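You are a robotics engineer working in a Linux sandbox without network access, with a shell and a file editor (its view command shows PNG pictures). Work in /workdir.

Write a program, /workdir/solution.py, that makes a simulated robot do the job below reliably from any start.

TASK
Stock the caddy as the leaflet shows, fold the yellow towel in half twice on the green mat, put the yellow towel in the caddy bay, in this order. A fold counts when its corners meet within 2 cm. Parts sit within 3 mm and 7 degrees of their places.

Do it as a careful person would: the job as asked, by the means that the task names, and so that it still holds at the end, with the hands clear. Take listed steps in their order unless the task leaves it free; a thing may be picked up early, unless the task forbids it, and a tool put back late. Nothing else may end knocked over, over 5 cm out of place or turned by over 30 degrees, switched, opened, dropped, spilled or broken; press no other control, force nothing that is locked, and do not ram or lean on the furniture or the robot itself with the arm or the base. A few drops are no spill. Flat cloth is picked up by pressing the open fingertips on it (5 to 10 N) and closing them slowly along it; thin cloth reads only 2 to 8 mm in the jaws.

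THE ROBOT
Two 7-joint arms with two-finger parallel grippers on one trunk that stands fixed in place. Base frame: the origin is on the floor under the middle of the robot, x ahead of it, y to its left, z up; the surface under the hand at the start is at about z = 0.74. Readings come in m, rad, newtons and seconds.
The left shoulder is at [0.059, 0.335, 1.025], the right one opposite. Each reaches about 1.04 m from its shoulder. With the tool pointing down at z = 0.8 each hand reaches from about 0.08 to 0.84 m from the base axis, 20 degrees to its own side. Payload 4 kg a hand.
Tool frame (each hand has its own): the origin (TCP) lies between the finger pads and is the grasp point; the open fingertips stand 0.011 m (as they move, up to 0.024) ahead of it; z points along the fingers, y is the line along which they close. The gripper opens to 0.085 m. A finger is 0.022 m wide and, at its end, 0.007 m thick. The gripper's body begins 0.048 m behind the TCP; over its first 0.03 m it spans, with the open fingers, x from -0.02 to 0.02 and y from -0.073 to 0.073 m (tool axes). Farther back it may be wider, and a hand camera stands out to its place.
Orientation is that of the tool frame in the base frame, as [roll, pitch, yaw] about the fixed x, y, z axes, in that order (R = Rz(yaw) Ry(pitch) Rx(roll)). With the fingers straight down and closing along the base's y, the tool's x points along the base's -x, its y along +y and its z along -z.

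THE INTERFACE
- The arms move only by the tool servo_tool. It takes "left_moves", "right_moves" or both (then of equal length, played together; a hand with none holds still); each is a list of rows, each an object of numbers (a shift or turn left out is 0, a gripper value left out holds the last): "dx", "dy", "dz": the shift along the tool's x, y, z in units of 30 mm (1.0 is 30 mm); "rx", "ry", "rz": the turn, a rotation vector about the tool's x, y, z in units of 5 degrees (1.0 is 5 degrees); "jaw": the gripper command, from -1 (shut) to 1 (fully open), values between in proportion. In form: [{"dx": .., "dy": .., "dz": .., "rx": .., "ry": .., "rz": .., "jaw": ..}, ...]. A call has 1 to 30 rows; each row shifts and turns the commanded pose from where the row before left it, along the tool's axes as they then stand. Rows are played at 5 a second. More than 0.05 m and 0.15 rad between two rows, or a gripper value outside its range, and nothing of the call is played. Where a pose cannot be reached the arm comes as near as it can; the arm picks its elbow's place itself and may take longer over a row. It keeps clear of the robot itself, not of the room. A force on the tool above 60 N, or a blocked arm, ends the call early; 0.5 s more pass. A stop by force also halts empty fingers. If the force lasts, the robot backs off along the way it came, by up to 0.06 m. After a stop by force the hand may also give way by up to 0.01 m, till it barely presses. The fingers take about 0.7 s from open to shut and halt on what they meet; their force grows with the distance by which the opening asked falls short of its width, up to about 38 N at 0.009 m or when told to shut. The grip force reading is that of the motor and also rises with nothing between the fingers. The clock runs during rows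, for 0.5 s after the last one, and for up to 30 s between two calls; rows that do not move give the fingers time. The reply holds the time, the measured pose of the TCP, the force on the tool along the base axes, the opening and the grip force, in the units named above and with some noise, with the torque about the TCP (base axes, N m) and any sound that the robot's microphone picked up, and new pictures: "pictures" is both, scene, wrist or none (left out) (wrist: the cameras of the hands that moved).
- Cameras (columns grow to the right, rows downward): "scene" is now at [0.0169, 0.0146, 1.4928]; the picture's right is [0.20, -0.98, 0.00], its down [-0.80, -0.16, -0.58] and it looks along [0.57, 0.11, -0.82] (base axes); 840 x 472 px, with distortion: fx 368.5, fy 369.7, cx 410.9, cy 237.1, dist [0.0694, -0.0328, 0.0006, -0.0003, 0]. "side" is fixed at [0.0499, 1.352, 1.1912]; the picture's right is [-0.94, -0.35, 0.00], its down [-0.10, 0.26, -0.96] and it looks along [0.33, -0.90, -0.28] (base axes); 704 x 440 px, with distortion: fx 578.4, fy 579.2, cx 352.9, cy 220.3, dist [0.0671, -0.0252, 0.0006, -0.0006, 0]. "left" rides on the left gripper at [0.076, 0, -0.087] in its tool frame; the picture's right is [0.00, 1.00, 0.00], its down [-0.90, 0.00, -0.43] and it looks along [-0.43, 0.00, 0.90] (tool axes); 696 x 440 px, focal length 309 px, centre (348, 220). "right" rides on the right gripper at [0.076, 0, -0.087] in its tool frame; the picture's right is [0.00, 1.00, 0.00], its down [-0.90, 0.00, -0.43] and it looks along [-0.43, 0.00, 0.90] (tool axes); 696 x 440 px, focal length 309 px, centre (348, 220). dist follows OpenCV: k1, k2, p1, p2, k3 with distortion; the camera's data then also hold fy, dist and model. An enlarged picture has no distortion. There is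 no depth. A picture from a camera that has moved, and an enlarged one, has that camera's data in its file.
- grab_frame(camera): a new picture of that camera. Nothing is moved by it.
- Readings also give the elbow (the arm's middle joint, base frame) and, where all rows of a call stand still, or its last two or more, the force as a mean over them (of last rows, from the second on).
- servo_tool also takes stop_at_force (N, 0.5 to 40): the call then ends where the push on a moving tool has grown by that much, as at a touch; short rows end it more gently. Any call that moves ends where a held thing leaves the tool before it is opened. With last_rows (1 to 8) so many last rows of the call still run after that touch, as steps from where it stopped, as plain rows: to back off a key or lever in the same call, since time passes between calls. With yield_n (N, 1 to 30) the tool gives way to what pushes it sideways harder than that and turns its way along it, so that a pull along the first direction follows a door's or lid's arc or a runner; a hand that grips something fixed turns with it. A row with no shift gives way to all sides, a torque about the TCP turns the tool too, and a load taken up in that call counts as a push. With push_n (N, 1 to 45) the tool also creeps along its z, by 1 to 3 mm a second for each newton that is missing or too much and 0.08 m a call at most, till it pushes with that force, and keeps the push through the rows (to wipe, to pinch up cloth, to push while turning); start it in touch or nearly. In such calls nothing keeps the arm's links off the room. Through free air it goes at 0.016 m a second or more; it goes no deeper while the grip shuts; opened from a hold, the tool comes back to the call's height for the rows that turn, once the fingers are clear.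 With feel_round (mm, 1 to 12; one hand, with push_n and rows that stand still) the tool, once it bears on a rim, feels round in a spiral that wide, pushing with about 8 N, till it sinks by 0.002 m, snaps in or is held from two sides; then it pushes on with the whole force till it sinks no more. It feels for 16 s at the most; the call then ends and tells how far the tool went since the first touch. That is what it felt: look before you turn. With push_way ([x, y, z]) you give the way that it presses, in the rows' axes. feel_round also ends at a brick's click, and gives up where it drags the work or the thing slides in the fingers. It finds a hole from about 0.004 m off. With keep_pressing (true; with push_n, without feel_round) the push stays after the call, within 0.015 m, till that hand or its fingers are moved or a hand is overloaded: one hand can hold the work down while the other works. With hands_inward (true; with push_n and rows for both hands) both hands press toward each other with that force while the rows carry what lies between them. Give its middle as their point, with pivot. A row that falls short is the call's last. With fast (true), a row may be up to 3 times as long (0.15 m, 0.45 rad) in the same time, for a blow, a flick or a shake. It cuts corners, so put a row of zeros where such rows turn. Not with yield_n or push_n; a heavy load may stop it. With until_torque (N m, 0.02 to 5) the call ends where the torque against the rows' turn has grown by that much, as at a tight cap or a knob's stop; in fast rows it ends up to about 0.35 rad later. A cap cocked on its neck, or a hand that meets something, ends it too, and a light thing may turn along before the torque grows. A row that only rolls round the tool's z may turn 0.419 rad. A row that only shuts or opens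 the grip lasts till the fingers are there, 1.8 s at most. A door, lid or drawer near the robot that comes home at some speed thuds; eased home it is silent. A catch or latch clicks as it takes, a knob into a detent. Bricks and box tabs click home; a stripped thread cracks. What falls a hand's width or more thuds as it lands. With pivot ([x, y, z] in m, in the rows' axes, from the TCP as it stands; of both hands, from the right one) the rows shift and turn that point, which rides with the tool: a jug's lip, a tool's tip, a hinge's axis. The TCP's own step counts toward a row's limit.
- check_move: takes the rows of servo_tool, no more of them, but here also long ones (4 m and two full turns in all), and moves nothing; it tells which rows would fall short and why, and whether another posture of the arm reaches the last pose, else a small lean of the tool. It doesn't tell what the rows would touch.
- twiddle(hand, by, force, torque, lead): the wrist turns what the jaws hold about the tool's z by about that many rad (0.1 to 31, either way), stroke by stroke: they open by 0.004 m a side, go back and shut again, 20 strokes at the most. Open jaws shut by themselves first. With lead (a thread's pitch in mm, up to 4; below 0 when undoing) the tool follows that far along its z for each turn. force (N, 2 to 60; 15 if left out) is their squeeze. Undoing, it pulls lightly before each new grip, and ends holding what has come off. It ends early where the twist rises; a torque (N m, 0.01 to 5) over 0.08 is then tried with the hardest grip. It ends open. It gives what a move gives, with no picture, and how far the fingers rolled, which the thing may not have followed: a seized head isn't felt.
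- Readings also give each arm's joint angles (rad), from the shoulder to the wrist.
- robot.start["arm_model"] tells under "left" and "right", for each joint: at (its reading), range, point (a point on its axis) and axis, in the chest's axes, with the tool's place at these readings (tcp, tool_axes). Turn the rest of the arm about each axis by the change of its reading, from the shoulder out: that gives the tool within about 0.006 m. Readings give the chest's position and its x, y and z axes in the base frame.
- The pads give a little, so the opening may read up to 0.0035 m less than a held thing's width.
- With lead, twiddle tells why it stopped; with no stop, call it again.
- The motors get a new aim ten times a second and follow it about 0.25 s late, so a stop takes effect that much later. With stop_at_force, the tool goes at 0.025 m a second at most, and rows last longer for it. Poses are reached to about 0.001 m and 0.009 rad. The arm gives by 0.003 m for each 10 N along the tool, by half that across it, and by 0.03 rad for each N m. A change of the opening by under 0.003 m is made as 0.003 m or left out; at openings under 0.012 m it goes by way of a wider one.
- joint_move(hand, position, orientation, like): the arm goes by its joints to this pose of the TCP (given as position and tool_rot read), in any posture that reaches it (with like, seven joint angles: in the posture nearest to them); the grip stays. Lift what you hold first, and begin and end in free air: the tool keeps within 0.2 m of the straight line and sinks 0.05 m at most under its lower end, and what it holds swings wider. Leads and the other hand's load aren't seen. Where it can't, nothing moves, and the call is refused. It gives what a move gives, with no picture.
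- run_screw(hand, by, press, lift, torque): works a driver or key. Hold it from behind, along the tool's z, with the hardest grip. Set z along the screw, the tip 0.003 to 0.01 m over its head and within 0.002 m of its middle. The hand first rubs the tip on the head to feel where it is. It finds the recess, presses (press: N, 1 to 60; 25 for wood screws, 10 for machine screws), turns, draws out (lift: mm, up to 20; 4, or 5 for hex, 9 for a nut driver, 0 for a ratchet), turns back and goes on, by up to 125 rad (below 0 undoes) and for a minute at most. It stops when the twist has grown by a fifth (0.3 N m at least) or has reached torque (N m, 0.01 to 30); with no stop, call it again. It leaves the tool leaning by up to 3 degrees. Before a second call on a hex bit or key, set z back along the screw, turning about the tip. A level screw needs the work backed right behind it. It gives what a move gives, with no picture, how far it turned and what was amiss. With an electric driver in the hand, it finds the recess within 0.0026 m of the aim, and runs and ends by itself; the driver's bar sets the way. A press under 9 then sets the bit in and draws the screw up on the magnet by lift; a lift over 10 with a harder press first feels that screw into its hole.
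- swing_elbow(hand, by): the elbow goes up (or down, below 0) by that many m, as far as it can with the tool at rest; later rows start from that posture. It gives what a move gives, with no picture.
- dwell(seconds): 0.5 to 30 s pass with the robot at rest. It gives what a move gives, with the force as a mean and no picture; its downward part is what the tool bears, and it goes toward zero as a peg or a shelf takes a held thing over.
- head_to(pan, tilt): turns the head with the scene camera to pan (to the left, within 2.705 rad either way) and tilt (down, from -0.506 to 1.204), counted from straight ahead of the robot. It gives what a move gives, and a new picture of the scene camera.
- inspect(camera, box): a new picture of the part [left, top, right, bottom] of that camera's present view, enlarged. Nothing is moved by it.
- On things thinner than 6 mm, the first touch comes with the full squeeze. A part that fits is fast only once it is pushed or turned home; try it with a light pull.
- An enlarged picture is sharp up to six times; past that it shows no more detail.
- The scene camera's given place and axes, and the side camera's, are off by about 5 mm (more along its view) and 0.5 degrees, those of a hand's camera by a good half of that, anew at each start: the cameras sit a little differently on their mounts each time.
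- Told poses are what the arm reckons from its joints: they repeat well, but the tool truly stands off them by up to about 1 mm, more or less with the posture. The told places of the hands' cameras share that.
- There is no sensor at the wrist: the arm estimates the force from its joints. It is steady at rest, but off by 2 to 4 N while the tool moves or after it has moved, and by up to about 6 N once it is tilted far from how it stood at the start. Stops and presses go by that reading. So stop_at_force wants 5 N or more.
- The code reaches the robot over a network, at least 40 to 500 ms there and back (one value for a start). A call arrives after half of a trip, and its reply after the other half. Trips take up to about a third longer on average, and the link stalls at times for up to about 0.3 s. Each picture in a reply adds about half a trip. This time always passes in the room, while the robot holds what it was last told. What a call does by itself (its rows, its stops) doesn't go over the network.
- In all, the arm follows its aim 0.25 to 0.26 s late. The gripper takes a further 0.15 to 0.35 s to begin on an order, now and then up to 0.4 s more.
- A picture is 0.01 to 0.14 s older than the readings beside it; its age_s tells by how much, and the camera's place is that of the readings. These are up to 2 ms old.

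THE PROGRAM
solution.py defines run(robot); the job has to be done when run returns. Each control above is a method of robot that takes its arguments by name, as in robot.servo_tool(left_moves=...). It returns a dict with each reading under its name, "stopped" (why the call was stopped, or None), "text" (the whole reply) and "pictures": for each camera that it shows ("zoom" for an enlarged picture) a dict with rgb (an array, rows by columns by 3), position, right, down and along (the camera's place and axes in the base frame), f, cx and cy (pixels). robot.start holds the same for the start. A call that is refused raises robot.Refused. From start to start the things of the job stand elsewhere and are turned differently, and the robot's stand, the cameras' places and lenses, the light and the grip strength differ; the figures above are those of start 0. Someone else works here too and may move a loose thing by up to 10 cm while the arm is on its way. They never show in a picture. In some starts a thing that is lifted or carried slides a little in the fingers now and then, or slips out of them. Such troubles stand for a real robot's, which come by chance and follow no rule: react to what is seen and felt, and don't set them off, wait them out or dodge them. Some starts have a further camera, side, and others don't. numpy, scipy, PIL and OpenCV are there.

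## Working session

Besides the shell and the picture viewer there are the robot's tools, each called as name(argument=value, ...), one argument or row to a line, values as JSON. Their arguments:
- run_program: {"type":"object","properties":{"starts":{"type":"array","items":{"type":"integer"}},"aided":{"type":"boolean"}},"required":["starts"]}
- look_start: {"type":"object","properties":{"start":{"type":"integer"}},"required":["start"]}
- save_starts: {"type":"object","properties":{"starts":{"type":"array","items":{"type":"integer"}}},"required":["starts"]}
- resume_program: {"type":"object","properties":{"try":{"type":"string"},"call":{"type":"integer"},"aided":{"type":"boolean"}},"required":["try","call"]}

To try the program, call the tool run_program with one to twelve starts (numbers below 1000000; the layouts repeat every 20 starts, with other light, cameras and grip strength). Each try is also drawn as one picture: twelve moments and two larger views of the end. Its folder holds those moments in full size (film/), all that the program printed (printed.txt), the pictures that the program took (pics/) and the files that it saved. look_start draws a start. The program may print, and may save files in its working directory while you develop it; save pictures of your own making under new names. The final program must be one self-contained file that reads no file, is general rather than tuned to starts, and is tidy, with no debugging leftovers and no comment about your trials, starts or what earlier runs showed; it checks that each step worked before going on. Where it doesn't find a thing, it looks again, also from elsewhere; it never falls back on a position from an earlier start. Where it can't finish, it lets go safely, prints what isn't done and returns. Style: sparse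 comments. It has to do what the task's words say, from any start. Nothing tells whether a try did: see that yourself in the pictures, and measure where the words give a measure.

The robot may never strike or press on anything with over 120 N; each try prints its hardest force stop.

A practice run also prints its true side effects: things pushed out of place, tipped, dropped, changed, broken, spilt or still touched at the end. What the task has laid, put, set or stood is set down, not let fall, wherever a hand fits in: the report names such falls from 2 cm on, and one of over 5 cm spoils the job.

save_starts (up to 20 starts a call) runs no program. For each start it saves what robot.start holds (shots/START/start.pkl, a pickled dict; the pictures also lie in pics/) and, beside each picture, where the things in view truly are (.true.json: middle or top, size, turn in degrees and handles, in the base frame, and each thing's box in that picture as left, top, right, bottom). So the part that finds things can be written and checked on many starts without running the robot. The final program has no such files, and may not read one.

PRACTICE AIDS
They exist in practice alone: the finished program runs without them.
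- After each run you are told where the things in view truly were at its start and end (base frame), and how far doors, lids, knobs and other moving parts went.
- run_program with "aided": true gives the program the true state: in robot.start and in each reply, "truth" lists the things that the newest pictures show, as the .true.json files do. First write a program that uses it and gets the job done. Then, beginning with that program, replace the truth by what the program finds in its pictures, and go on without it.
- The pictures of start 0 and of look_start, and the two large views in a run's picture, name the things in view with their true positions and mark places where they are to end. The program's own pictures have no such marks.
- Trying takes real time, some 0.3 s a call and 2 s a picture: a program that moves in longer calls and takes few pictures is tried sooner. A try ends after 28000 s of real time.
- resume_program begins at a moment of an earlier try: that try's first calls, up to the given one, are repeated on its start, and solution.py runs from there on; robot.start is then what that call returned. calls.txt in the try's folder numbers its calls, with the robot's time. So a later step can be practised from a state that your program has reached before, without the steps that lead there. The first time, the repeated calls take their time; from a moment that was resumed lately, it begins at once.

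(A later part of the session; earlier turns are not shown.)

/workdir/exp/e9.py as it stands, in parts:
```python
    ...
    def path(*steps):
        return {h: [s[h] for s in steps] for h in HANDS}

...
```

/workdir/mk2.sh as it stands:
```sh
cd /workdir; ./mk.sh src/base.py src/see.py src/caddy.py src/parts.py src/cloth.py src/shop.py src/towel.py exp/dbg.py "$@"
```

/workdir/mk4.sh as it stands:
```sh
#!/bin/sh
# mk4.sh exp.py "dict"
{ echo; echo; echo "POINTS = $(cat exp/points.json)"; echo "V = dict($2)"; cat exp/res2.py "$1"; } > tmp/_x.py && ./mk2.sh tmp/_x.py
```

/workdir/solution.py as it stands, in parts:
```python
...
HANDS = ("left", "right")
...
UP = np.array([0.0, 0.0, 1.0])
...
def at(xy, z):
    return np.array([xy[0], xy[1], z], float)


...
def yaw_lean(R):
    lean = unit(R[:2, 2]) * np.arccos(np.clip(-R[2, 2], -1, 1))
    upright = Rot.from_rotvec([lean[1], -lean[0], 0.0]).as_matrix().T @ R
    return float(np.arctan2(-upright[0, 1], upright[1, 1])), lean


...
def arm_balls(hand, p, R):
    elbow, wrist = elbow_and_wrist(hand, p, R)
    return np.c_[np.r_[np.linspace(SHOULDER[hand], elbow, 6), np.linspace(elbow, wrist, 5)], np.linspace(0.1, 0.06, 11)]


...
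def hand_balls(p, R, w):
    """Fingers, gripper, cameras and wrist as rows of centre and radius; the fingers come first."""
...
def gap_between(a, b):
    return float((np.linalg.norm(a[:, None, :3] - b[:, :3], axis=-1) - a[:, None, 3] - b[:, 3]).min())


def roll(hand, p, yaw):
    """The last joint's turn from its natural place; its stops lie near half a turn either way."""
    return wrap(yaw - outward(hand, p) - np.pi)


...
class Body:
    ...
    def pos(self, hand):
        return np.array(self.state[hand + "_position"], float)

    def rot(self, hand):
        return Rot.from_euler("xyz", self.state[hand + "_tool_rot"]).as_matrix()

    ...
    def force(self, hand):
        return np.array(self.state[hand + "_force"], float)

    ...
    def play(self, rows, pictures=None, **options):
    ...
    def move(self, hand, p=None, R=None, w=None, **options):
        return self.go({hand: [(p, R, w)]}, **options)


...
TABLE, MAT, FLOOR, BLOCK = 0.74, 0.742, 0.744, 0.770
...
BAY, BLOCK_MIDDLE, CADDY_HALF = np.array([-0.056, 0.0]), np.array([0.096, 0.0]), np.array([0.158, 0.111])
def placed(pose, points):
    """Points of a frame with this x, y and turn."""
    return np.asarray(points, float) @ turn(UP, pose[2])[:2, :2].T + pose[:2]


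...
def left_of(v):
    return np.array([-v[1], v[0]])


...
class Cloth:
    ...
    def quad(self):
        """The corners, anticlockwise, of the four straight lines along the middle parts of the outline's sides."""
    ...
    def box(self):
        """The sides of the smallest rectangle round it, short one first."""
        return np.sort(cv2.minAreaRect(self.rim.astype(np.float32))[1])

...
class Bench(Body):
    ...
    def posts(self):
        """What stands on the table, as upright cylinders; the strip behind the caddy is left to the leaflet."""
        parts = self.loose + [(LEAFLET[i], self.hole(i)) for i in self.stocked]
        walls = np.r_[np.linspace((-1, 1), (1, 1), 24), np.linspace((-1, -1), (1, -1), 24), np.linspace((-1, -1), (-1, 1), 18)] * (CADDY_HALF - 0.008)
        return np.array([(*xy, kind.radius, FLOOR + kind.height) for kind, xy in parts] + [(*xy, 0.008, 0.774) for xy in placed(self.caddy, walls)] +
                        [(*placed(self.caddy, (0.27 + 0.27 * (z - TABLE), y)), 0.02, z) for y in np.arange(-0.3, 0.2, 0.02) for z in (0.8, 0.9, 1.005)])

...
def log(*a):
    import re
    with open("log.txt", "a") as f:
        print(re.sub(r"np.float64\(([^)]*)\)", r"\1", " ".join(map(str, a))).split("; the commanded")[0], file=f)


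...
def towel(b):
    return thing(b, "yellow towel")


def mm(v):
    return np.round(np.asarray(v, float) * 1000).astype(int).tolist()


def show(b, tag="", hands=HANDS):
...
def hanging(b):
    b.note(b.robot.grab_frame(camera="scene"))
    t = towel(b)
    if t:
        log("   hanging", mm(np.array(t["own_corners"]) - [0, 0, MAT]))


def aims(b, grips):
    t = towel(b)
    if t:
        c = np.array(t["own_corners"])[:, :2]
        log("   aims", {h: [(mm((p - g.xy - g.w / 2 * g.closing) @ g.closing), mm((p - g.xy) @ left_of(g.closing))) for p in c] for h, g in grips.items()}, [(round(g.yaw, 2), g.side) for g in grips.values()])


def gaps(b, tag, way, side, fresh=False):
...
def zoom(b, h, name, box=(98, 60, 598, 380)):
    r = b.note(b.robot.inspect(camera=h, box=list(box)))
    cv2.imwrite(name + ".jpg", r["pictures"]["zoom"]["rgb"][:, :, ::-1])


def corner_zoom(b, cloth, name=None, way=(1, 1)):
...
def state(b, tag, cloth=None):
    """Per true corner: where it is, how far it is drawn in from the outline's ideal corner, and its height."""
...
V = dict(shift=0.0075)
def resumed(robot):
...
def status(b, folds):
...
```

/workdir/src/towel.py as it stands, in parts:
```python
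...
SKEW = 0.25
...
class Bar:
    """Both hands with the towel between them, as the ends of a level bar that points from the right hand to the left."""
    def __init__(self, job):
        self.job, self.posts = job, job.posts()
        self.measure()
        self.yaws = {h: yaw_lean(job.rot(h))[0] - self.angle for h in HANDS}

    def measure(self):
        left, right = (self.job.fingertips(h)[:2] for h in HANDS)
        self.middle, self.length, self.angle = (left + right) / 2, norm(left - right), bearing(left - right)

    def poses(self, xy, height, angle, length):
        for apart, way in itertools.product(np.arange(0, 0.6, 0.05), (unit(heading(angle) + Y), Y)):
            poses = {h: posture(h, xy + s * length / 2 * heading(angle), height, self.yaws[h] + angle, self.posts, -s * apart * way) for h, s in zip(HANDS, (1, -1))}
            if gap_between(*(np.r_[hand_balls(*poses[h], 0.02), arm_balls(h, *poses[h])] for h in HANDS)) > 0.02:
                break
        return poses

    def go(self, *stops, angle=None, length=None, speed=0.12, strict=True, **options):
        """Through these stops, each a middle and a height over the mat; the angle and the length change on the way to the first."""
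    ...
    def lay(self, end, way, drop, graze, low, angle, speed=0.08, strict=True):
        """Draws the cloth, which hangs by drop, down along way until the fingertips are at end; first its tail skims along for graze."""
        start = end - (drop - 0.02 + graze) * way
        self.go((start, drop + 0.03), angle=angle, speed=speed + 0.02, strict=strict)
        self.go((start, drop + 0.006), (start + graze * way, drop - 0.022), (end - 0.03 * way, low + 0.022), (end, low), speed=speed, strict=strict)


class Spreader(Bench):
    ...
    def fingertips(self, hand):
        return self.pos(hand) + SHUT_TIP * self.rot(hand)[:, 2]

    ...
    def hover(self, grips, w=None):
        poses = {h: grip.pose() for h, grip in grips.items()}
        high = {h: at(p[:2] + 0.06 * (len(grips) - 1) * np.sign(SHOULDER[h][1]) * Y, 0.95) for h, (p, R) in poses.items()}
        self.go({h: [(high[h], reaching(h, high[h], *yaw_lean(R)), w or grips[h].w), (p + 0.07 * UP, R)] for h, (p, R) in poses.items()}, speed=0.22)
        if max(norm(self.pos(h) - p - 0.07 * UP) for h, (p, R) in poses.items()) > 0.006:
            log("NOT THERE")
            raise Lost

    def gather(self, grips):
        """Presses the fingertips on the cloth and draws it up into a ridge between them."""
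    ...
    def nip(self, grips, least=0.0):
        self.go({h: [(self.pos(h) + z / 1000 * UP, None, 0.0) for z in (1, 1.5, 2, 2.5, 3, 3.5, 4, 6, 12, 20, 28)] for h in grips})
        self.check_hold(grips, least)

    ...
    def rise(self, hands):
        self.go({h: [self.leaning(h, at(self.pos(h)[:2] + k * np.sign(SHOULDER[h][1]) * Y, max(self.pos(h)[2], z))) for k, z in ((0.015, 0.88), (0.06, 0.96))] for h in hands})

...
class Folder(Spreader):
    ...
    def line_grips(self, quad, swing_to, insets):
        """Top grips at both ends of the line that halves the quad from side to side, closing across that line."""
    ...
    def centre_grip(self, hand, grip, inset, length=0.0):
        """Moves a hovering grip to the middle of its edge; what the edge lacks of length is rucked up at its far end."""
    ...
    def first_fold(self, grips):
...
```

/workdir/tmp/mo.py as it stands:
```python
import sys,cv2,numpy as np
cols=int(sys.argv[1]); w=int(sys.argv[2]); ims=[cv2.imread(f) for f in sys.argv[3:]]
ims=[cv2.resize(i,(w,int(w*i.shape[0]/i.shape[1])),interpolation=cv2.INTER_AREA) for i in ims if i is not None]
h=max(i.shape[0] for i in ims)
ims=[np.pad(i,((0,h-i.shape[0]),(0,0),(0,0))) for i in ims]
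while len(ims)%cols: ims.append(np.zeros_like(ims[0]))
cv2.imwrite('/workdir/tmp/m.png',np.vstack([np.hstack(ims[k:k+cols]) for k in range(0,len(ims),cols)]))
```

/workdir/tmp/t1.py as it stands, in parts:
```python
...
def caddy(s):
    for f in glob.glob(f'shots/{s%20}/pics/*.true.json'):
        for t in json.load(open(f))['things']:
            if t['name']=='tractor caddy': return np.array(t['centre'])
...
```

View /workdir/tmp/m.png

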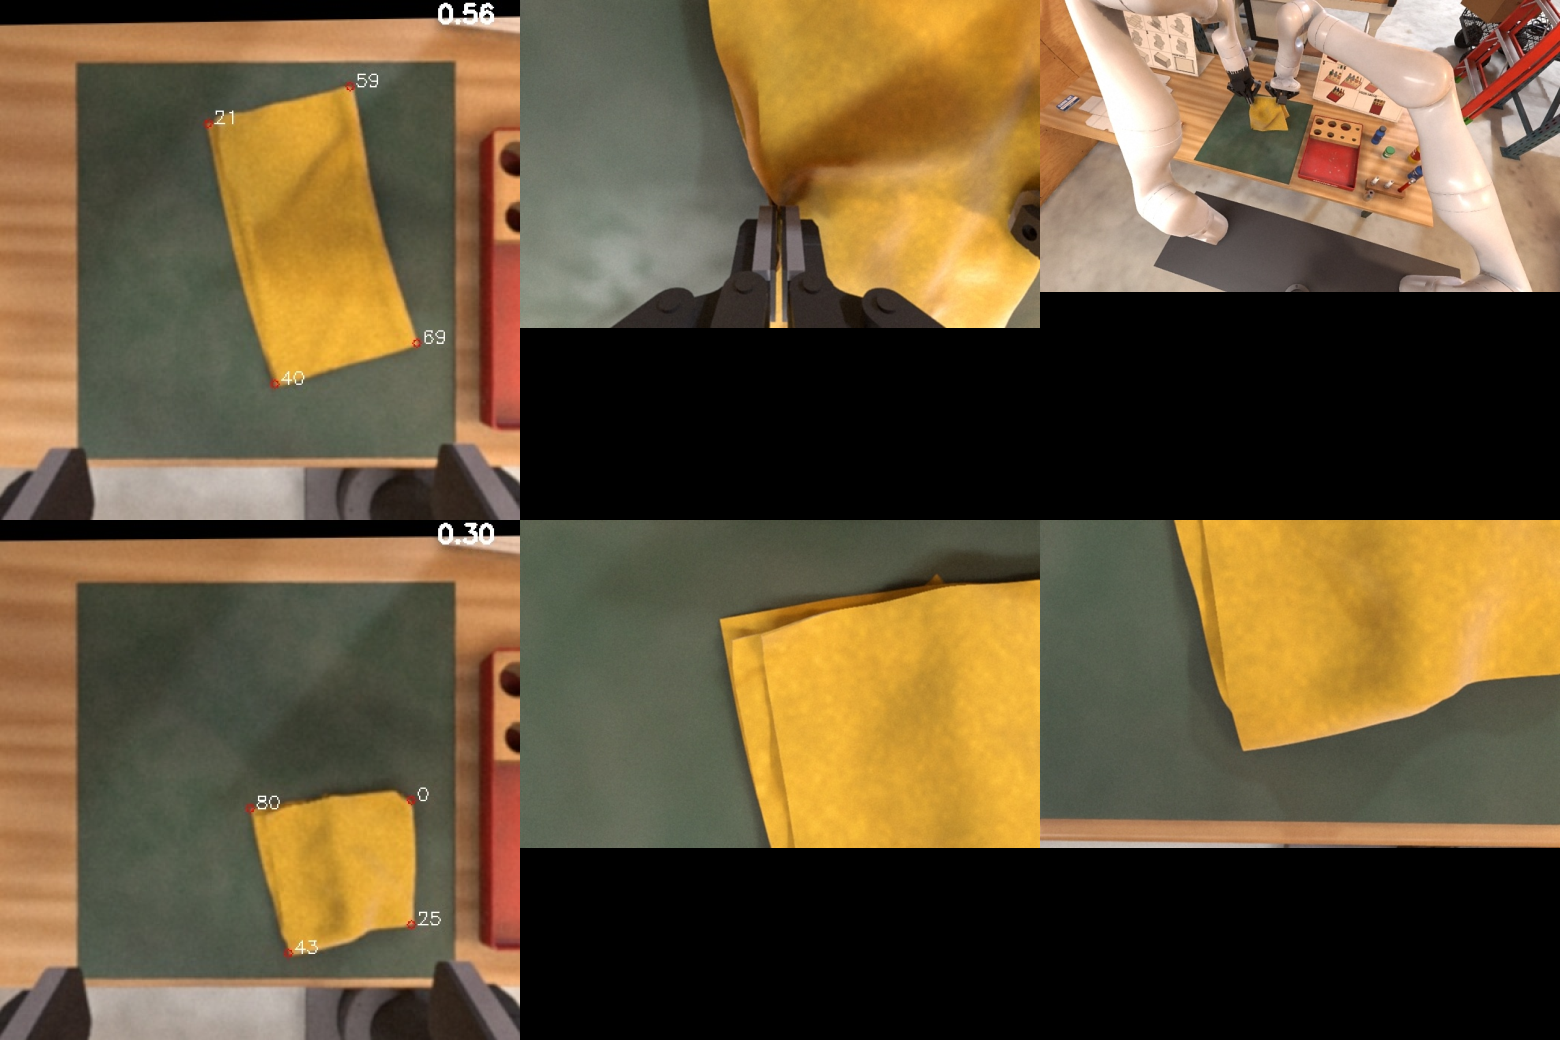

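```bash
cd /workdir; for f in runs/069_start*/log.txt; do echo $f; grep -h "gaps rolled\|gaps fold2\|pinched.*\|aims\|down" $f | grep -B4 "gaps fold2" | cut -c1-240; done; grep -h "gaps fold2" runs/0[56]*/log.txt | wc -l
```

```text
runs/069_start0/log.txt
runs/069_start1/log.txt
   gaps rolled [((1, 2), [6, 6, 2]), ((0, 3), [13, 9, 3])]
   aims {'left': [(-153, -8), (144, -13), (150, -19), (-144, -21)], 'right': [(-149, 148), (148, 143), (154, 137), (-140, 135)]} [(-1.32, 0.0), (-1.32, -0.3)]
   down [1.7, 3.3] [5.3, 6.3] [0.0, -0.3]
   pinched [0.0044, 0.0024]
   gaps fold2 max 23 [(2, [0, 0, 4]), (1, [-10, 2, 6]), (3, [-3, -20, 7]), (0, [-12, 1, 8])]
runs/069_start10/log.txt
   gaps rolled [((0, 1), [-6, 0, 2]), ((2, 3), [9, 8, 1])]
   aims {'left': [(158, -14), (157, -8), (-169, -14), (-161, -23)], 'right': [(159, 129), (158, 136), (-168, 129), (-160, 120)]} [(-1.35, 0.0), (-1.35, -0.45)]
   down [2.1, 6.0] [4.2, 4.7] [0.0, -0.45]
   pinched [0.0036, 0.002]
   gaps fold2 max 25 [(0, [0, 0, 1]), (1, [-15, -3, 1]), (2, [-16, 9, 3]), (3, [7, 9, 3])]
--
   gaps rolled [((2, 3), [-9, -4, 2]), ((0, 1), [11, 4, 3])]
   aims {'left': [(-167, -11), (-163, -22), (164, -20), (160, -11)], 'right': [(-166, 132), (-162, 121), (165, 123), (161, 132)]} [(-1.33, 0.0), (-1.33, -0.45)]
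   down [2.2, 6.4] [6.0, 5.5] [0.0, -0.45]
   pinched [0.0036, 0.0032]
   gaps fold2 max 37 [(0, [0, 0, 1]), (2, [37, 4, 1]), (3, [31, 2, 1]), (1, [25, -10, 7])]
runs/069_start11/log.txt
   gaps rolled [((0, 3), [10, -2, 12]), ((1, 2), [6, -5, 2])]
   aims {'left': [(154, -13), (-139, -11), (-144, -17), (153, -23)], 'right': [(152, 144), (-142, 146), (-146, 140), (150, 134)]} [(-1.32, 0.0), (-1.32, -0.3)]
   down [0.9, 3.5] [4.2, 5.8] [0.0, -0.3]
   pinched [0.0043, 0.0029]
   gaps fold2 max 14 [(0, [0, 0, 1]), (3, [9, 2, 1]), (1, [1, 4, 11]), (2, [2, 6, 13])]
--
   gaps rolled [((2, 1), [5, -8, 4]), ((3, 0), [13, -2, 4])]
   aims {'left': [(-147, -20), (147, -14), (154, -8), (-145, -7)], 'right': [(-151, 136), (143, 142), (151, 148), (-149, 149)]} [(-1.34, 0.0), (-1.34, -0.3)]
   down [1.0, 3.4] [4.0, 4.7] [0.0, -0.3]
   pinched [0.0052, 0.0023]
   gaps fold2 max 20 [(2, [0, 0, 3]), (3, [-6, -1, 4]), (1, [12, -7, 11]), (0, [-2, -1, 13])]
runs/069_start2/log.txt
   gaps rolled [((2, 3), [6, -1, 2]), ((1, 0), [10, -2, 8])]
   aims {'left': [(-164, -20), (-162, -10), (165, -10), (163, -15)], 'right': [(-165, 125), (-164, 135), (163, 135), (162, 130)]} [(-1.34, 0.0), (-1.34, -0.45)]
   down [1.9, 6.1] [4.6, 4.9] [0.0, -0.45]
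   pinched [0.0035, 0.0016]
   gaps fold2 max 18 [(2, [0, 0, 1]), (3, [15, 4, 2]), (1, [-1, 1, 3]), (0, [1, 0, 13])]
runs/069_start3/log.txt
runs/069_start4/log.txt
   gaps rolled [((0, 3), [8, -2, 3]), ((1, 2), [7, -6, 0])]
   aims {'left': [(154, -11), (-139, -10), (-145, -16), (151, -19)], 'right': [(152, 146), (-140, 147), (-146, 141), (150, 138)]} [(-1.31, 0.0), (-1.31, -0.3)]
   down [1.7, 3.4] [5.0, 5.8] [0.0, -0.3]
   pinched [0.0041, 0.0027]
   gaps fold2 max 17 [(3, [0, 0, 1]), (0, [-10, -1, 4]), (1, [-11, 2, 12]), (2, [-10, 3, 14])]
runs/069_start5/log.txt
runs/069_start6/log.txt
   gaps rolled [((2, 1), [13, -13, 10]), ((3, 0), [9, -3, 5])]
   aims {'left': [(-148, -18), (141, -24), (154, -11), (-145, -8)], 'right': [(-149, 139), (140, 132), (153, 146), (-145, 148)]} [(-1.32, 0.0), (-1.32, -0.3)]
   down [2.2, 4.5] [-1.5, 3.1] [0.0, -0.3]
   pinched [0.004, 0.0028]
   gaps fold2 max 28 [(2, [0, 0, 1]), (3, [-2, -4, 2]), (1, [25, -11, 3]), (0, [3, 0, 9])]
runs/069_start7/log.txt
   gaps rolled [((2, 3), [8, -6, 6]), ((1, 0), [18, 5, 21])]
   aims {'left': [(-159, -29), (-164, -12), (163, -11), (157, -18)], 'right': [(-159, 114), (-164, 131), (163, 132), (157, 124)]} [(-1.34, 0.0), (-1.34, -0.45)]
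   down [1.8, 6.3] [4.6, 6.0] [0.0, -0.45]
   pinched [0.0039, 0.0016]
   gaps fold2 max 29 [(3, [0, 0, 1]), (1, [-16, -4, 2]), (2, [-14, -1, 2]), (0, [-10, -12, 25])]
runs/069_start8/log.txt
runs/069_start9/log.txt
   pinched [0.0, 0.0016]
   aims {'left': [(-145, -22), (144, -15), (141, -35), (-139, -33)], 'right': [(-145, 132), (144, 139), (141, 120), (-139, 122)]} [(-1.34, 0.0), (-1.34, -0.3)]
   down [1.4, 4.7] [6.0, 6.2] [0.0, -0.3]
   pinched [0.0039, 0.0029]
   gaps fold2 max 21 [(0, [0, 0, 1]), (2, [14, -16, 1]), (1, [3, -13, 3]), (3, [3, -2, 11])]
28
```

```bash
cd /workdir; ls exp; grep -l "def fold_over\|def flap\|def over\|arc" exp/*.py *.bak | head -20; for r in $(ls runs | cut -c1-3 | sort -u | head -60); do f=$(ls -d runs/${r}_* | head -1); n=$(ls -d runs/${r}_* | wc -l); echo $r $n $(grep -h "^def \|^    def " $f/solution.py 2>/dev/null | grep -i "fold\|flip\|over" | sed 's/ *def //; s/(.*//' | tr '\n' ' '); done
```

```text
carry.py
dbg.py
e1.py
e10.py
e11.py
e12.py
e2.py
e3.py
e4.py
e5.py
e6.py
e7.py
e9.py
i1.py
i2.py
i3.py
i4.py
i5.py
p1.py
p2.py
points.json
prim.py
q1.py
q2.py
q3.py
r1.py
r2.py
r3.py
res.py
res2.py
s1.py
s2.py
t10.py
t11.py
t5.py
t8.py
t9.py
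u1.py
u2.py
u3.py
u4.py
u5.py
u6.py
u7.py
u8.py
u9.py
v1.py
v2.py
v3.py
v4.py
v5.py
v6.py
v7.py
v8.py
w1.py
w2.py
w3.py
exp/i5.py
002 1
003 1
004 3 pinch
005 8 pinch
006 1 pinch
007 1 pinch
008 1 pinch
009 1 pinch
010 12
011 1
012 1
013 1
014 12 spread second_fold
015 1 spread
016 1 spread plough
017 1 spread plough
018 1 spread plough fold_one fold_two
019 12
020 2
021 12 fold_back first_fold second_fold fold
022 1 fold_back first_fold second_fold fold
023 1 fold_back first_fold second_fold fold
024 1 fold_back first_fold second_fold fold
025 1 fold_back first_fold second_fold fold
026 1 fold_back first_fold second_fold fold
027 1 fold_back first_fold second_fold fold
028 1 fold_back first_fold second_fold fold
029 1 fold_back first_fold second_fold fold
030 1 hover recover first_fold second_fold fold
031 1 hover recover first_fold second_fold fold
032 1 hover recover first_fold second_fold fold
033 1 hover recover first_fold second_fold fold
034 1 hover recover first_fold second_fold fold
035 1 hover recover first_fold second_fold fold
036 1 hover recover first_fold second_fold fold
037 1 hover recover first_fold second_fold fold
038 1 hover recover first_fold second_fold fold
039 1 hover recover first_fold second_fold fold
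040 12 hover recover first_fold second_fold fold
041 1 hover recover first_fold second_fold fold
042 1 hover recover first_fold second_fold fold
043 1 hover recover first_fold second_fold fold
044 1 hover recover first_fold second_fold fold
045 1 hover recover first_fold second_fold fold
046 1 hover recover first_fold second_fold fold
047 1 hover recover first_fold second_fold fold
048 1 hover recover first_fold second_fold fold
049 1 hover recover first_fold second_fold fold
050 1 hover recover first_fold second_fold fold
051 1 hover recover first_fold second_fold fold
052 1 hover recover first_fold second_fold fold
053 1 hover recover first_fold second_fold fold
054 1 hover recover first_fold second_fold fold
055 12 hover recover first_fold second_fold fold
056 1 hover recover first_fold second_fold fold
057 1 hover recover first_fold second_fold fold
058 1 hover recover first_fold second_fold fold
059 1 hover recover first_fold second_fold fold
060 12 hover recover first_fold second_fold fold
061 1 hover recover first_fold second_fold fold
```

```bash
cd /workdir; sed -n '/def fold_back/,/def fold(/p' runs/021_start0/solution.py | cut -c1-220; for r in 022 023 024 025 026 027 028 029; do echo "-- $r"; grep -h "gaps\|===" runs/${r}_*/log.txt | cut -c1-200 | tail -5; done
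```

```text
    def fold_back(self, bar, tail, way, span, width, layers):
        """Lays the lower half of the hanging cloth from its tail on against way, and the held half back onto it."""
        half = span / 2
        bar.go((bar.middle, span + 0.005), (tail - (half + 0.035) * way, half - 0.025), (tail - half * way, half - 0.012), speed=0.1)
        side = heading(bar.angle) * width / 2
        corners = self.tail_corners(bar, way, (tail + side, tail - side), 0.07)
        log("   width", mm(norm(corners[0] - corners[1]) - width))
        if abs(norm(corners[0] - corners[1]) - width) > 0.025:
            raise Lost
        for short, height in ((0.04, 0.03), (0.012, 0.005 + 0.003 * layers)):
            angle = bearing(corners[0] - corners[1])
            way = left_of(heading(angle)) * np.sign(left_of(heading(angle)) @ way)
            bar.go((corners.mean(0) - short * way, height), angle=angle, speed=0.08)
            if short > 0.02:
                corners = self.tail_corners(bar, way, corners, 0.02)
        gaps(self, "placed", way, heading(angle))
        self.let_go({h: way for h in HANDS}, 0.016 + 0.004 * layers)
        gaps(self, "let go", way, heading(angle))

    def first_fold(self, bar):
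        tail = np.array([np.clip(0.52, self.mat[0] - 0.04, self.mat[0] + 0.04), self.mat[1] - 0.11])
        way, length = -left_of(heading(SKEW)), None
        try:
            self.hang(bar, tail + 0.02 * way, 0.35, SKEW)
            length = self.stretch(bar, 0.35)
            if not 0.25 < length < 0.32:
                raise Lost
            bar.go((bar.middle, 0.35), length=length)
            self.fold_back(bar, tail, way, 2 * SIDE - (length + 0.02), length + 0.02, 1)
            return True
        except Lost:
            self.spread(bar, length)
            return False

    def take_near_edge(self, cloth, angle, w):
        """Pinches all layers of a folded towel at both ends of the edge that faces the robot."""
        left, right = (cloth.farthest(heading(angle + s * 2.36)) for s in (1, -1))
        e = unit(left - right)
        spots = {"left": Spot(left, unit(-left_of(e) - e), -left_of(e), w), "right": Spot(right, unit(-left_of(e) + e), -left_of(e), w)}
        ways, _ = pair_ways(cloth, spots, self.posts(), 0.0)
        log("   near edge", ways and [(np.degrees(f[2]).round(), f[3]) for f in ways.values()])
        return bool(ways) and self.pinch(cloth, spots, ways)

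    def second_fold(self, cloth):
        width, span = cloth.box()
        if not self.take_near_edge(cloth, SKEW, 0.04):
            return False
        bar = Bar(self)
        tail = np.array([max(self.mat[0] - 0.18, 0.36), self.mat[1] - 0.09])
        try:
            bar.go((bar.middle + 0.08 * heading(SKEW), 0.15), (bar.middle + 0.2 * heading(SKEW), span + 0.02))
            bar.go((tail - 0.02 * X, span + 0.03), angle=np.pi / 2)
            self.fold_back(bar, tail, -X, span, width, 2)
            return True
        except Lost:
            self.spread(bar)
            return False

    def carry(self, cloth):
        span = (cloth.farthest(X) - cloth.farthest(-X))[0]
        if not self.take_near_edge(cloth, 0.0, 0.045):
            return False
        bar = Bar(self)
        way, angle = -heading(self.caddy[2]), self.caddy[2] + np.pi / 2
        middle = placed(self.caddy, BAY) - 0.006 * way
        tail, edge = middle - span / 2 * way, middle + span / 2 * way
        high = span + 0.055
        try:
            bar.go((bar.middle + 0.03 * X, 0.08), (bar.middle + 0.1 * X, span + 0.01), (bar.middle + 0.1 * X, high), speed=0.1)
            bar.go((np.array([middle[0], bar.middle[1]]), high), (middle, high), (tail, high), angle=angle, speed=0.1)
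            gaps(self, "hung", way, heading(angle))
            bar.go((tail, span + 0.005), (edge - 0.035 * way, 0.04), (edge - 0.012 * way, 0.017), speed=0.06)
        except Lost:
            self.spread(bar)
            return False
        gaps(self, "placed", way, heading(angle))
        self.let_go({h: way for h in HANDS}, 0.024, 0.003)
        gaps(self, "let go", way, heading(angle))
        return True

    def fold(self):
-- 022
   gaps stroked [((2, 3), [-1, -6, 23]), ((1, 0), [27, -16, 9])]
   gaps end [((2, 3), [-1, -6, 23]), ((1, 0), [35, -11, 6])]
   gaps stroked [((2, 3), [39, -5, 50]), ((1, 0), [44, -17, 8])]
   gaps end [((2, 3), [48, -4, 16]), ((1, 0), [44, -17, 8])]
-- 023
-- 024
-- 025
-- 026
   gaps laid [((1, 2), [-1, 6, 3]), ((0, 3), [-8, 9, 0])]
   gaps released [((1, 2), [0, 4, 5]), ((0, 3), [-6, 8, 1])]
   gaps turned max 75 [(0, [0, 0, 61]), (3, [5, 1, 78]), (2, [-65, -4, 99]), (1, [-53, 2, 107])]
   gaps laid max 61 [(0, [0, 0, 1]), (1, [-15, 9, 1]), (3, [24, -2, 2]), (2, [-32, 22, 4])]
   gaps released max 58 [(0, [0, 0, 1]), (1, [-18, 12, 1]), (3, [23, -2, 2]), (2, [-28, 25, 8])]
-- 027
-- 028
   gaps turned max 26 [(0, [0, 0, 45]), (1, [-6, 9, 46]), (2, [-22, 12, 50]), (3, [-1, 3, 60])]
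   gaps laid max 20 [(0, [0, 0, 1]), (3, [13, -2, 1]), (1, [-2, 1, 2]), (2, [-3, 6, 11])]
   gaps released max 15 [(0, [0, 0, 1]), (3, [12, -2, 1]), (1, [-1, 2, 3]), (2, [5, 6, 12])]
-- 029
   gaps hung max 29 [(3, [0, 0, 72]), (0, [-6, -22, 73]), (1, [-8, -9, 74]), (2, [-10, -12, 97])]
   gaps placed max 23 [(0, [0, 0, 3]), (1, [-10, 19, 3]), (3, [13, 17, 3]), (2, [7, 14, 14])]
   gaps released max 25 [(0, [0, 0, 3]), (1, [-12, 19, 3]), (3, [13, 17, 3]), (2, [6, 14, 15])]
   gaps end max 25 [(0, [0, 0, 3]), (1, [12, 19, 3]), (3, [-13, 17, 3]), (2, [-6, 14, 15])]
```

```bash
cd /workdir; python3 - <<'E'
import re
s=open('src/towel.py').read()
s=s.replace("""        self.job, self.posts = job, job.posts()
        self.measure()""","""        self.job, self.posts, self.lean = job, job.posts(), np.zeros(2)
        self.measure()""")
s=s.replace("self.posts, -s * apart * way) for h, s","self.posts, self.lean - s * apart * way) for h, s")
open('src/towel.py','w').write(s)
E
cat > exp/s3.py <<'E'


def exposure(b, grip):
    c = np.array(towel(b)["own_corners"])[:, :2]
    q = np.c_[(c - grip.xy) @ grip.closing, (c - grip.xy) @ left_of(grip.closing)]
    return np.mean([np.ptp(q[q[:, 0] * s > 0, 1]) for s in (1, -1)])


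def slip_out(self, way):
    """The upper finger lifts off the leaning ridge, and the lower one is drawn out from under it."""
    paths = {}
    for h in HANDS:
        p, R = self.pos(h), self.rot(h)
        upper = R[:, 1] * np.sign(R[2, 1])
        paths[h] = [(p + 0.004 * upper, None, 0.012), (p + 0.007 * upper, None, 0.018), (None,), (None,), (p + 0.007 * upper + at(0.02 * way, 0.002),), (p + at(0.035 * way, 0.05),)]
    self.go(paths, speed=0.06)
    self.rise(HANDS)


def fold2(self, grips, length):
    self.hover(grips)
    self.centre_grip("left", grips["left"], -0.005)
    zoom(self, "left", "zb%02d" % self.round)
    self.centre_grip("right", grips["right"], 0.011)
    aims(self, grips)
    back = V.get("unroll", 1.0) * exposure(self, grips["left"])
    log("   back", mm(back))
    self.gather({"left": grips["left"]})
    p, inward = self.pos("left"), -left_of(grips["left"].closing)
    self.go({"left": [(p + 0.005 * UP,), (p + 0.03 * UP, None, 0.036), (p + at((0.022 + back) * inward, 0.03),)]}, speed=0.08)
    zoom(self, "left", "zg%02d" % self.round)
    self.move("left", p + at((0.022 + back) * inward, 0.006), speed=0.06)
    still = {"jaw": self.jaw["left"]}
    self.play({"left": [still] * 3 + [dict(still, **dict(zip(("dx", "dy", "dz"), self.rot("left").T @ at(-back * inward, 0) / 4 / 0.03)))] * 4}, push_n=4)
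    log("   dragged", round(1000 * (self.fingertips("left")[2] - MAT), 1), self.force("left"))
    self.move("left", at(self.pos("left"), p[2] + 0.004))
    zoom(self, "left", "zh%02d" % self.round)
    gaps(self, "unrolled", inward, grips["left"].closing, True)
    grips["right"].xy = grips["right"].xy - back / 2 * inward
    self.gather({"right": grips["right"]})
    self.nip(grips, 0.0026)
    bar, drop = Bar(self), length / 2 - 0.017
    end = np.array([placed(self.caddy, BAY)[0] - 0.004, self.mat[1] - 0.14])
    bar.go((bar.middle, drop + 0.03), speed=0.1)
    hanging(self)
    bar.go((end + (drop + 0.08) * Y, drop + 0.03), angle=0.0, speed=0.1)
    bar.lean = V.get("tilt", 0.8) * Y
    bar.lay(end, -Y, drop, 0.1, 0.014, 0.0)
    show(self, "laid")
    gaps(self, "laid", -Y, X, True)
    slip_out(self, -Y)
    gaps(self, "fold2", -Y, X, True)


def run(robot):
    b = resumed(robot)
    cloth = status(b, 0)
    state(b, "", cloth)
    b.first_fold(b.line_grips(cloth.quad(), SKEW, (0.021, 0.021)))
    cloth = status(b, 1)
    fold2(b, b.line_grips(cloth.quad(), 0.0, (0.02, 0.011)), cloth.box()[1])
    cloth = status(b, 2)
    corner_zoom(b, cloth)
E
./mk4.sh exp/s3.py "tilt=0.8" && cat > tmp/g2.py <<'E'
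import sys; sys.path.insert(0,'/workdir')
import solution as S, numpy as np
class J(S.Bench):
    def __init__(s,c):
        s.caddy=np.array([*c,0.]); s.loose=[]; s.stocked=list(range(8)); s.mat=s.caddy[:2]+(0.025,0.345)
for c in [(0.425,-0.06),(0.475,-0.21),(0.475,-0.01),(0.525,-0.16),(0.575,-0.01),(0.625,-0.11)]:
    j=J(c); bar=S.Bar.__new__(S.Bar); bar.posts=j.posts(); bar.yaws={h:-1.32-(S.SKEW+np.pi/2) for h in S.HANDS}
    end=np.array([c[0]-0.06,j.mat[1]-0.14])
    for lean in (0,0.8):
        bar.lean=lean*S.Y
        for xy,hh in ((end+0.22*S.Y,0.17),(end+0.12*S.Y,0.12),(end,0.014)):
            P=bar.poses(xy,hh,0.0,0.125)
            print(c,lean,S.mm(xy),{h:(S.yaw_lean(P[h][1])[1].round(2).tolist(),round(S.roll(h,P[h][0],S.yaw_lean(P[h][1])[0]),1)) for h in P},S.mm(S.gap_between(*(np.r_[S.hand_balls(*P[h],0.02),S.arm_balls(h,*P[h])] for h in S.HANDS))))
E
python3 tmp/g2.py | sed 's/np.float64//g'
```

```text
(0.425, -0.06) 0 [365, 365] {'left': ([0.0, -0.3], -0.1), 'right': ([0.0, 0.3], -1.2)} 21
(0.425, -0.06) 0 [365, 265] {'left': ([0.0, -0.3], 0.2), 'right': ([0.0, 0.3], -1.2)} 21
(0.425, -0.06) 0 [365, 145] {'left': ([-0.11, -0.11], 0.5), 'right': ([0.11, 0.11], -1.1)} 21
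(0.425, -0.06) 0.8 [365, 365] {'left': ([-0.14, 0.66], -0.0), 'right': ([0.14, 0.94], -1.2)} 27
(0.425, -0.06) 0.8 [365, 265] {'left': ([-0.14, 0.66], 0.2), 'right': ([0.14, 0.94], -1.2)} 27
(0.425, -0.06) 0.8 [365, 145] {'left': ([-0.14, 0.59], 0.5), 'right': ([0.14, 0.59], -1.1)} 25
(0.475, -0.21) 0 [415, 215] {'left': ([-0.14, -0.14], 0.3), 'right': ([0.14, 0.14], -1.1)} 25
(0.475, -0.21) 0 [415, 115] {'left': ([-0.11, -0.11], 0.5), 'right': ([0.11, 0.11], -1.0)} 21
(0.475, -0.21) 0 [415, -5] {'left': ([-0.11, -0.11], 0.7), 'right': ([0.11, 0.11], -0.8)} 21
(0.475, -0.21) 0.8 [415, 215] {'left': ([-0.14, 0.66], 0.3), 'right': ([0.14, 0.94], -1.1)} 27
(0.475, -0.21) 0.8 [415, 115] {'left': ([-0.14, 0.66], 0.5), 'right': ([0.14, 0.94], -1.0)} 27
(0.475, -0.21) 0.8 [415, -5] {'left': ([-0.14, 0.59], 0.7), 'right': ([0.14, 0.59], -0.8)} 25
(0.475, -0.01) 0 [415, 415] {'left': ([0.0, -0.05], -0.2), 'right': ([0.07, 0.4], -1.2)} 20
(0.475, -0.01) 0 [415, 315] {'left': ([0.0, -0.3], 0.0), 'right': ([0.0, 0.3], -1.1)} 21
(0.475, -0.01) 0 [415, 195] {'left': ([-0.11, -0.11], 0.3), 'right': ([0.11, 0.11], -1.1)} 21
(0.475, -0.01) 0.8 [415, 415] {'left': ([-0.14, 0.66], -0.2), 'right': ([0.14, 0.94], -1.2)} 27
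(0.475, -0.01) 0.8 [415, 315] {'left': ([-0.14, 0.66], 0.1), 'right': ([0.14, 0.94], -1.1)} 27
(0.475, -0.01) 0.8 [415, 195] {'left': ([-0.14, 0.59], 0.3), 'right': ([0.14, 0.59], -1.1)} 25
(0.525, -0.16) 0 [465, 265] {'left': ([0.0, -0.3], 0.1), 'right': ([0.0, 0.3], -1.0)} 21
(0.525, -0.16) 0 [465, 165] {'left': ([-0.14, -0.14], 0.3), 'right': ([0.14, 0.14], -1.0)} 32
(0.525, -0.16) 0 [465, 45] {'left': ([-0.11, -0.11], 0.5), 'right': ([0.11, 0.11], -0.8)} 21
(0.525, -0.16) 0.8 [465, 265] {'left': ([-0.14, 0.66], 0.2), 'right': ([0.14, 0.94], -1.0)} 27
(0.525, -0.16) 0.8 [465, 165] {'left': ([-0.14, 0.66], 0.4), 'right': ([0.14, 0.94], -1.0)} 27
(0.525, -0.16) 0.8 [465, 45] {'left': ([-0.18, 0.55], 0.6), 'right': ([0.18, 0.63], -0.8)} 33
(0.575, -0.01) 0 [515, 415] {'left': ([0.0, 0.0], -0.2), 'right': ([0.21, 0.49], -1.1)} 38
(0.575, -0.01) 0 [515, 315] {'left': ([0.0, -0.25], 0.0), 'right': ([0.0, 0.32], -1.0)} 20
(0.575, -0.01) 0 [515, 195] {'left': ([-0.11, -0.11], 0.3), 'right': ([0.11, 0.11], -0.9)} 21
(0.575, -0.01) 0.8 [515, 415] {'left': ([-0.14, 0.66], -0.1), 'right': ([0.14, 0.94], -1.1)} 27
(0.575, -0.01) 0.8 [515, 315] {'left': ([-0.14, 0.66], 0.1), 'right': ([0.14, 0.94], -1.0)} 27
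(0.575, -0.01) 0.8 [515, 195] {'left': ([-0.18, 0.55], 0.3), 'right': ([0.18, 0.63], -0.9)} 33
(0.625, -0.11) 0 [565, 315] {'left': ([0.0, -0.1], 0.0), 'right': ([0.07, 0.38], -1.0)} 23
(0.625, -0.11) 0 [565, 215] {'left': ([-0.21, -0.21], 0.2), 'right': ([0.21, 0.21], -0.9)} 34
(0.625, -0.11) 0 [565, 95] {'left': ([-0.14, -0.14], 0.4), 'right': ([0.14, 0.14], -0.8)} 32
(0.625, -0.11) 0.8 [565, 315] {'left': ([-0.14, 0.66], 0.1), 'right': ([0.14, 0.94], -1.0)} 27
(0.625, -0.11) 0.8 [565, 215] {'left': ([-0.14, 0.66], 0.2), 'right': ([0.14, 0.94], -0.9)} 27
(0.625, -0.11) 0.8 [565, 95] {'left': ([-0.04, 0.48], 0.4), 'right': ([0.25, 0.63], -0.8)} 26
```

resume_program(
  try="065_start7",
  call=74,
  aided=true,
)

```text
start 7: the program ran to its end; ended at 258 s after 49 calls; force stops 0; side effects: none; picture: runs/071_start7/film.png
truly, at the start (base frame, m): mix oil bottle middle [0.442, -0.335, 0.789], turned -63.0 degrees; mix oil bottle middle [0.577, -0.186, 0.789], turned -117.0 degrees; fuel stabilizer bottle middle [0.526, -0.339, 0.796], turned -91.0 degrees; grease jar middle [0.51, -0.231, 0.769], turned -170.0 degrees; plug socket middle [0.308, -0.17, 0.771], turned 0.0 degrees; long spark plug middle [0.36, -0.182, 0.787], turned 0.0 degrees; long spark plug middle [0.36, -0.23, 0.787], turned 0.0 degrees; tire gauge middle [0.36, -0.278, 0.808], turned 0.0 degrees; yellow towel middle [0.529, 0.277, 0.76], its own corners [[0.533, 0.291, 0.743], [0.453, 0.226, 0.746], [0.455, 0.21, 0.757], [0.662, 0.313, 0.744]], 28% lying open; green mat top [0.5, 0.335, 0.742], turned -90.0 degrees; caddy bay top [0.419, -0.01, 0.744], turned -90.0 degrees; tractor caddy middle [0.475, -0.01, 0.757], turned -90.0 degrees; leaflet middle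 [0.828, -0.079, 0.873], turned -98.0 degrees
truly, at the end (base frame, m): mix oil bottle middle [0.442, -0.335, 0.789], turned -63.0 degrees; mix oil bottle middle [0.577, -0.186, 0.789], turned -117.0 degrees; fuel stabilizer bottle middle [0.526, -0.339, 0.796], turned -91.0 degrees; grease jar middle [0.51, -0.231, 0.769], turned -170.0 degrees; plug socket middle [0.308, -0.17, 0.771], turned 0.0 degrees; long spark plug middle [0.36, -0.182, 0.787], turned 0.0 degrees; long spark plug middle [0.36, -0.23, 0.787], turned 0.0 degrees; tire gauge middle [0.36, -0.278, 0.808], turned 0.0 degrees; yellow towel middle [0.413, 0.266, 0.747], its own corners [[0.494, 0.334, 0.764], [0.482, 0.336, 0.77], [0.475, 0.331, 0.773], [0.485, 0.32, 0.755]], 27% lying open; green mat top [0.5, 0.335, 0.742], turned -90.0 degrees; caddy bay top [0.419, -0.01, 0.744], turned -90.0 degrees; tractor caddy middle [0.475, -0.01, 0.757], turned -90.0 degrees; leaflet middle [0.828, -0.079, 0.873], turned -98.0 degrees
```

```bash
cd /workdir; d=$(ls -d runs/* | tail -1); tail -n +9 $d/log.txt | cut -c1-230; cd $d; python3 ../../tmp/mo.py 3 520 zb02.jpg zg02.jpg zh02.jpg cz03.jpg film/09*.png film/10*.png
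```

```text
   pinched [0.0021, 0.0021]
   gaps fold1 [((0, 3), [-1, -2, 4]), ((1, 2), [0, 1, 7])]
   dragged [(3.1, 3.6), (2.8, 3.7)]
   gaps rolled [((0, 3), [7, -2, 4]), ((1, 2), [10, 2, 7])]
=== 1 203.5 folds 1 area 0.54 box [173, 305] short [6, 9, 2, 1] stray 7 0.51 [[650, 399, 743], [362, 324, 747], [366, 315, 754], [650, 392, 747]]
   centre left moved [-3, -26] edge 300
   centre right moved [-5, 4] edge 297
   aims {'left': [(147, -12), (-151, -10), (-149, -20), (145, -19)], 'right': [(149, 145), (-149, 147), (-148, 138), (147, 138)]} [(-1.31, 0.0), (-1.31, -0.3)]
   back 8
   down [2.0] [3.9] [0.0]
   dragged 1.9 [-0.2 -2.1  3.6]
   gaps unrolled [((0, 3), [5, 5, 3]), ((1, 2), [11, -7, 8])]
   down [5.2] [4.2] [-0.3]
   pinched [0.0044, 0.0021]
   hanging [[504, 351, 28], [493, 354, 30], [489, 345, 32], [521, 349, 34]]
laid t 249.7 
    left [482, 190, 776] yaw -178 lean 35 F [-2.8, 1.4, -0.5] w 0.0039 g 36.8
    right [349, 188, 777] yaw -178 lean 39 F [2.2, 0.6, 0.0] w 0.0021 g 37.9
    towel [[494, 332, 766], [482, 335, 771], [474, 329, 775], [486, 320, 755]] 0.25 0.775
   gaps laid max 25 [(3, [0, 0, 13]), (0, [-12, 8, 24]), (1, [-15, -4, 29]), (2, [-9, -12, 33])]
   gaps fold2 max 23 [(3, [0, 0, 13]), (0, [-14, 9, 22]), (1, [-16, -3, 28]), (2, [-11, -10, 31])]
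=== 2 257.9 folds 2 area 0.28 box [161, 175] short [8, 6, 4, 7] stray 6 0.27 [[494, 334, 764], [482, 336, 770], [475, 331, 773], [485, 320, 755]]
```

View /workdir/tmp/m.png

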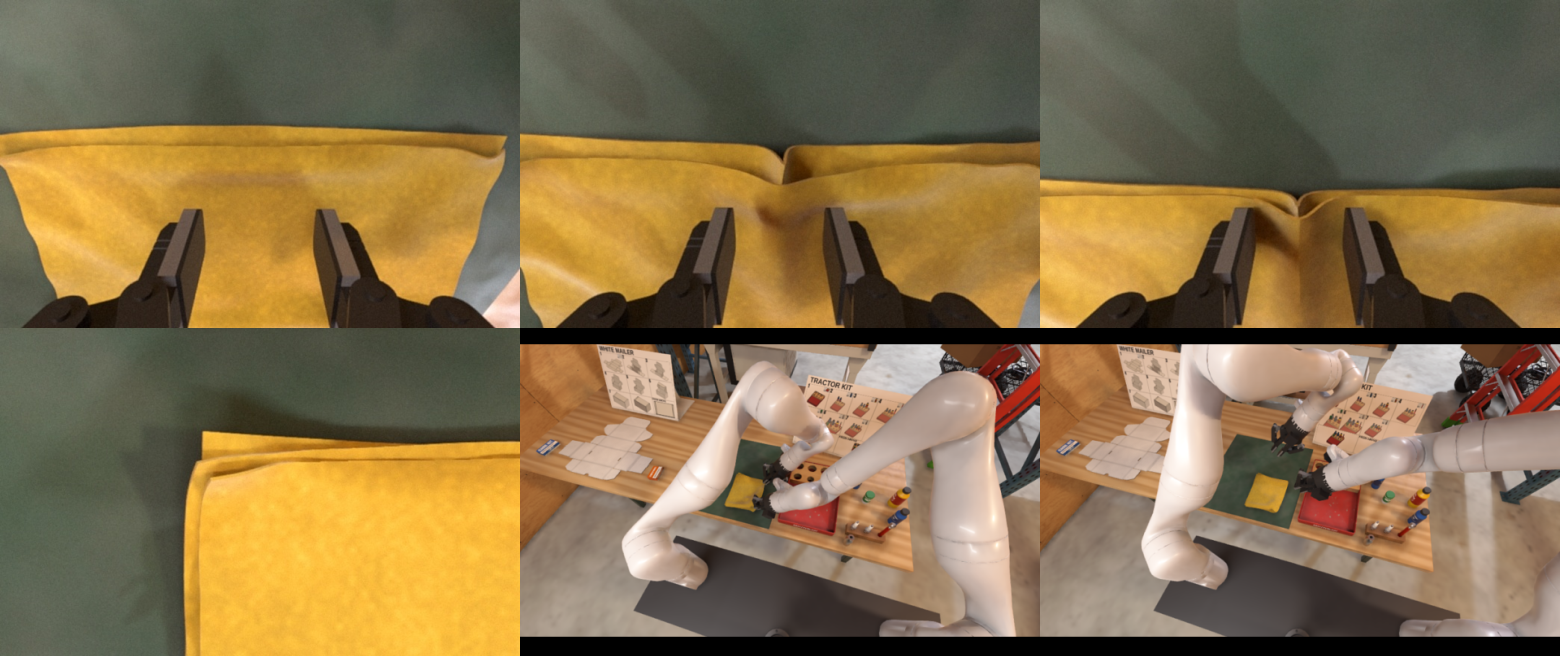

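```bash
cd /workdir; ls runs/069_start*/zb*.jpg | wc -l; for f in runs/069_start*/log.txt; do echo $f $(awk '/centre left moved.*-2[0-9]\]/{a=1} a&&/pinched/{print $2; a=0}' $f); done; python3 - <<'E'
import glob,cv2,numpy as np
fs=sorted(glob.glob('runs/069_start*/zb*.jpg'))
rows=[]
for f in fs:
    a=cv2.imread(f); g=cv2.imread(f.replace('zb','zg'))
    if g is None: g=a*0
    h,w=a.shape[:2]
    a=cv2.resize(a[int(h*.27):int(h*.62)],(520,115),interpolation=cv2.INTER_AREA); g=cv2.resize(g[int(h*.3):int(h*.7),int(w*.3):int(w*.7)],(190,115),interpolation=cv2.INTER_AREA)
    im=np.hstack([a,g]); cv2.putText(im,f[9:-4],(2,12),0,0.45,(255,255,255),1); rows.append(im)
while len(rows)%2: rows.append(rows[0]*0)
n=len(rows)//2
cv2.imwrite('tmp/m.png',np.hstack([np.vstack(rows[:n]),np.vstack(rows[n:])]))
print(h,w)
E
```

```text
14
runs/069_start0/log.txt
runs/069_start1/log.txt [0.0044,
runs/069_start10/log.txt [0.0036, [0.002, [0.0036,
runs/069_start11/log.txt [0.0043, [0.0052,
runs/069_start2/log.txt [0.0019, [0.0035,
runs/069_start3/log.txt
runs/069_start4/log.txt [0.0024, [0.0041,
runs/069_start5/log.txt
runs/069_start6/log.txt [0.004,
runs/069_start7/log.txt [0.0039,
runs/069_start8/log.txt
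runs/069_start9/log.txt [0.0, [0.0039,
440 696
```

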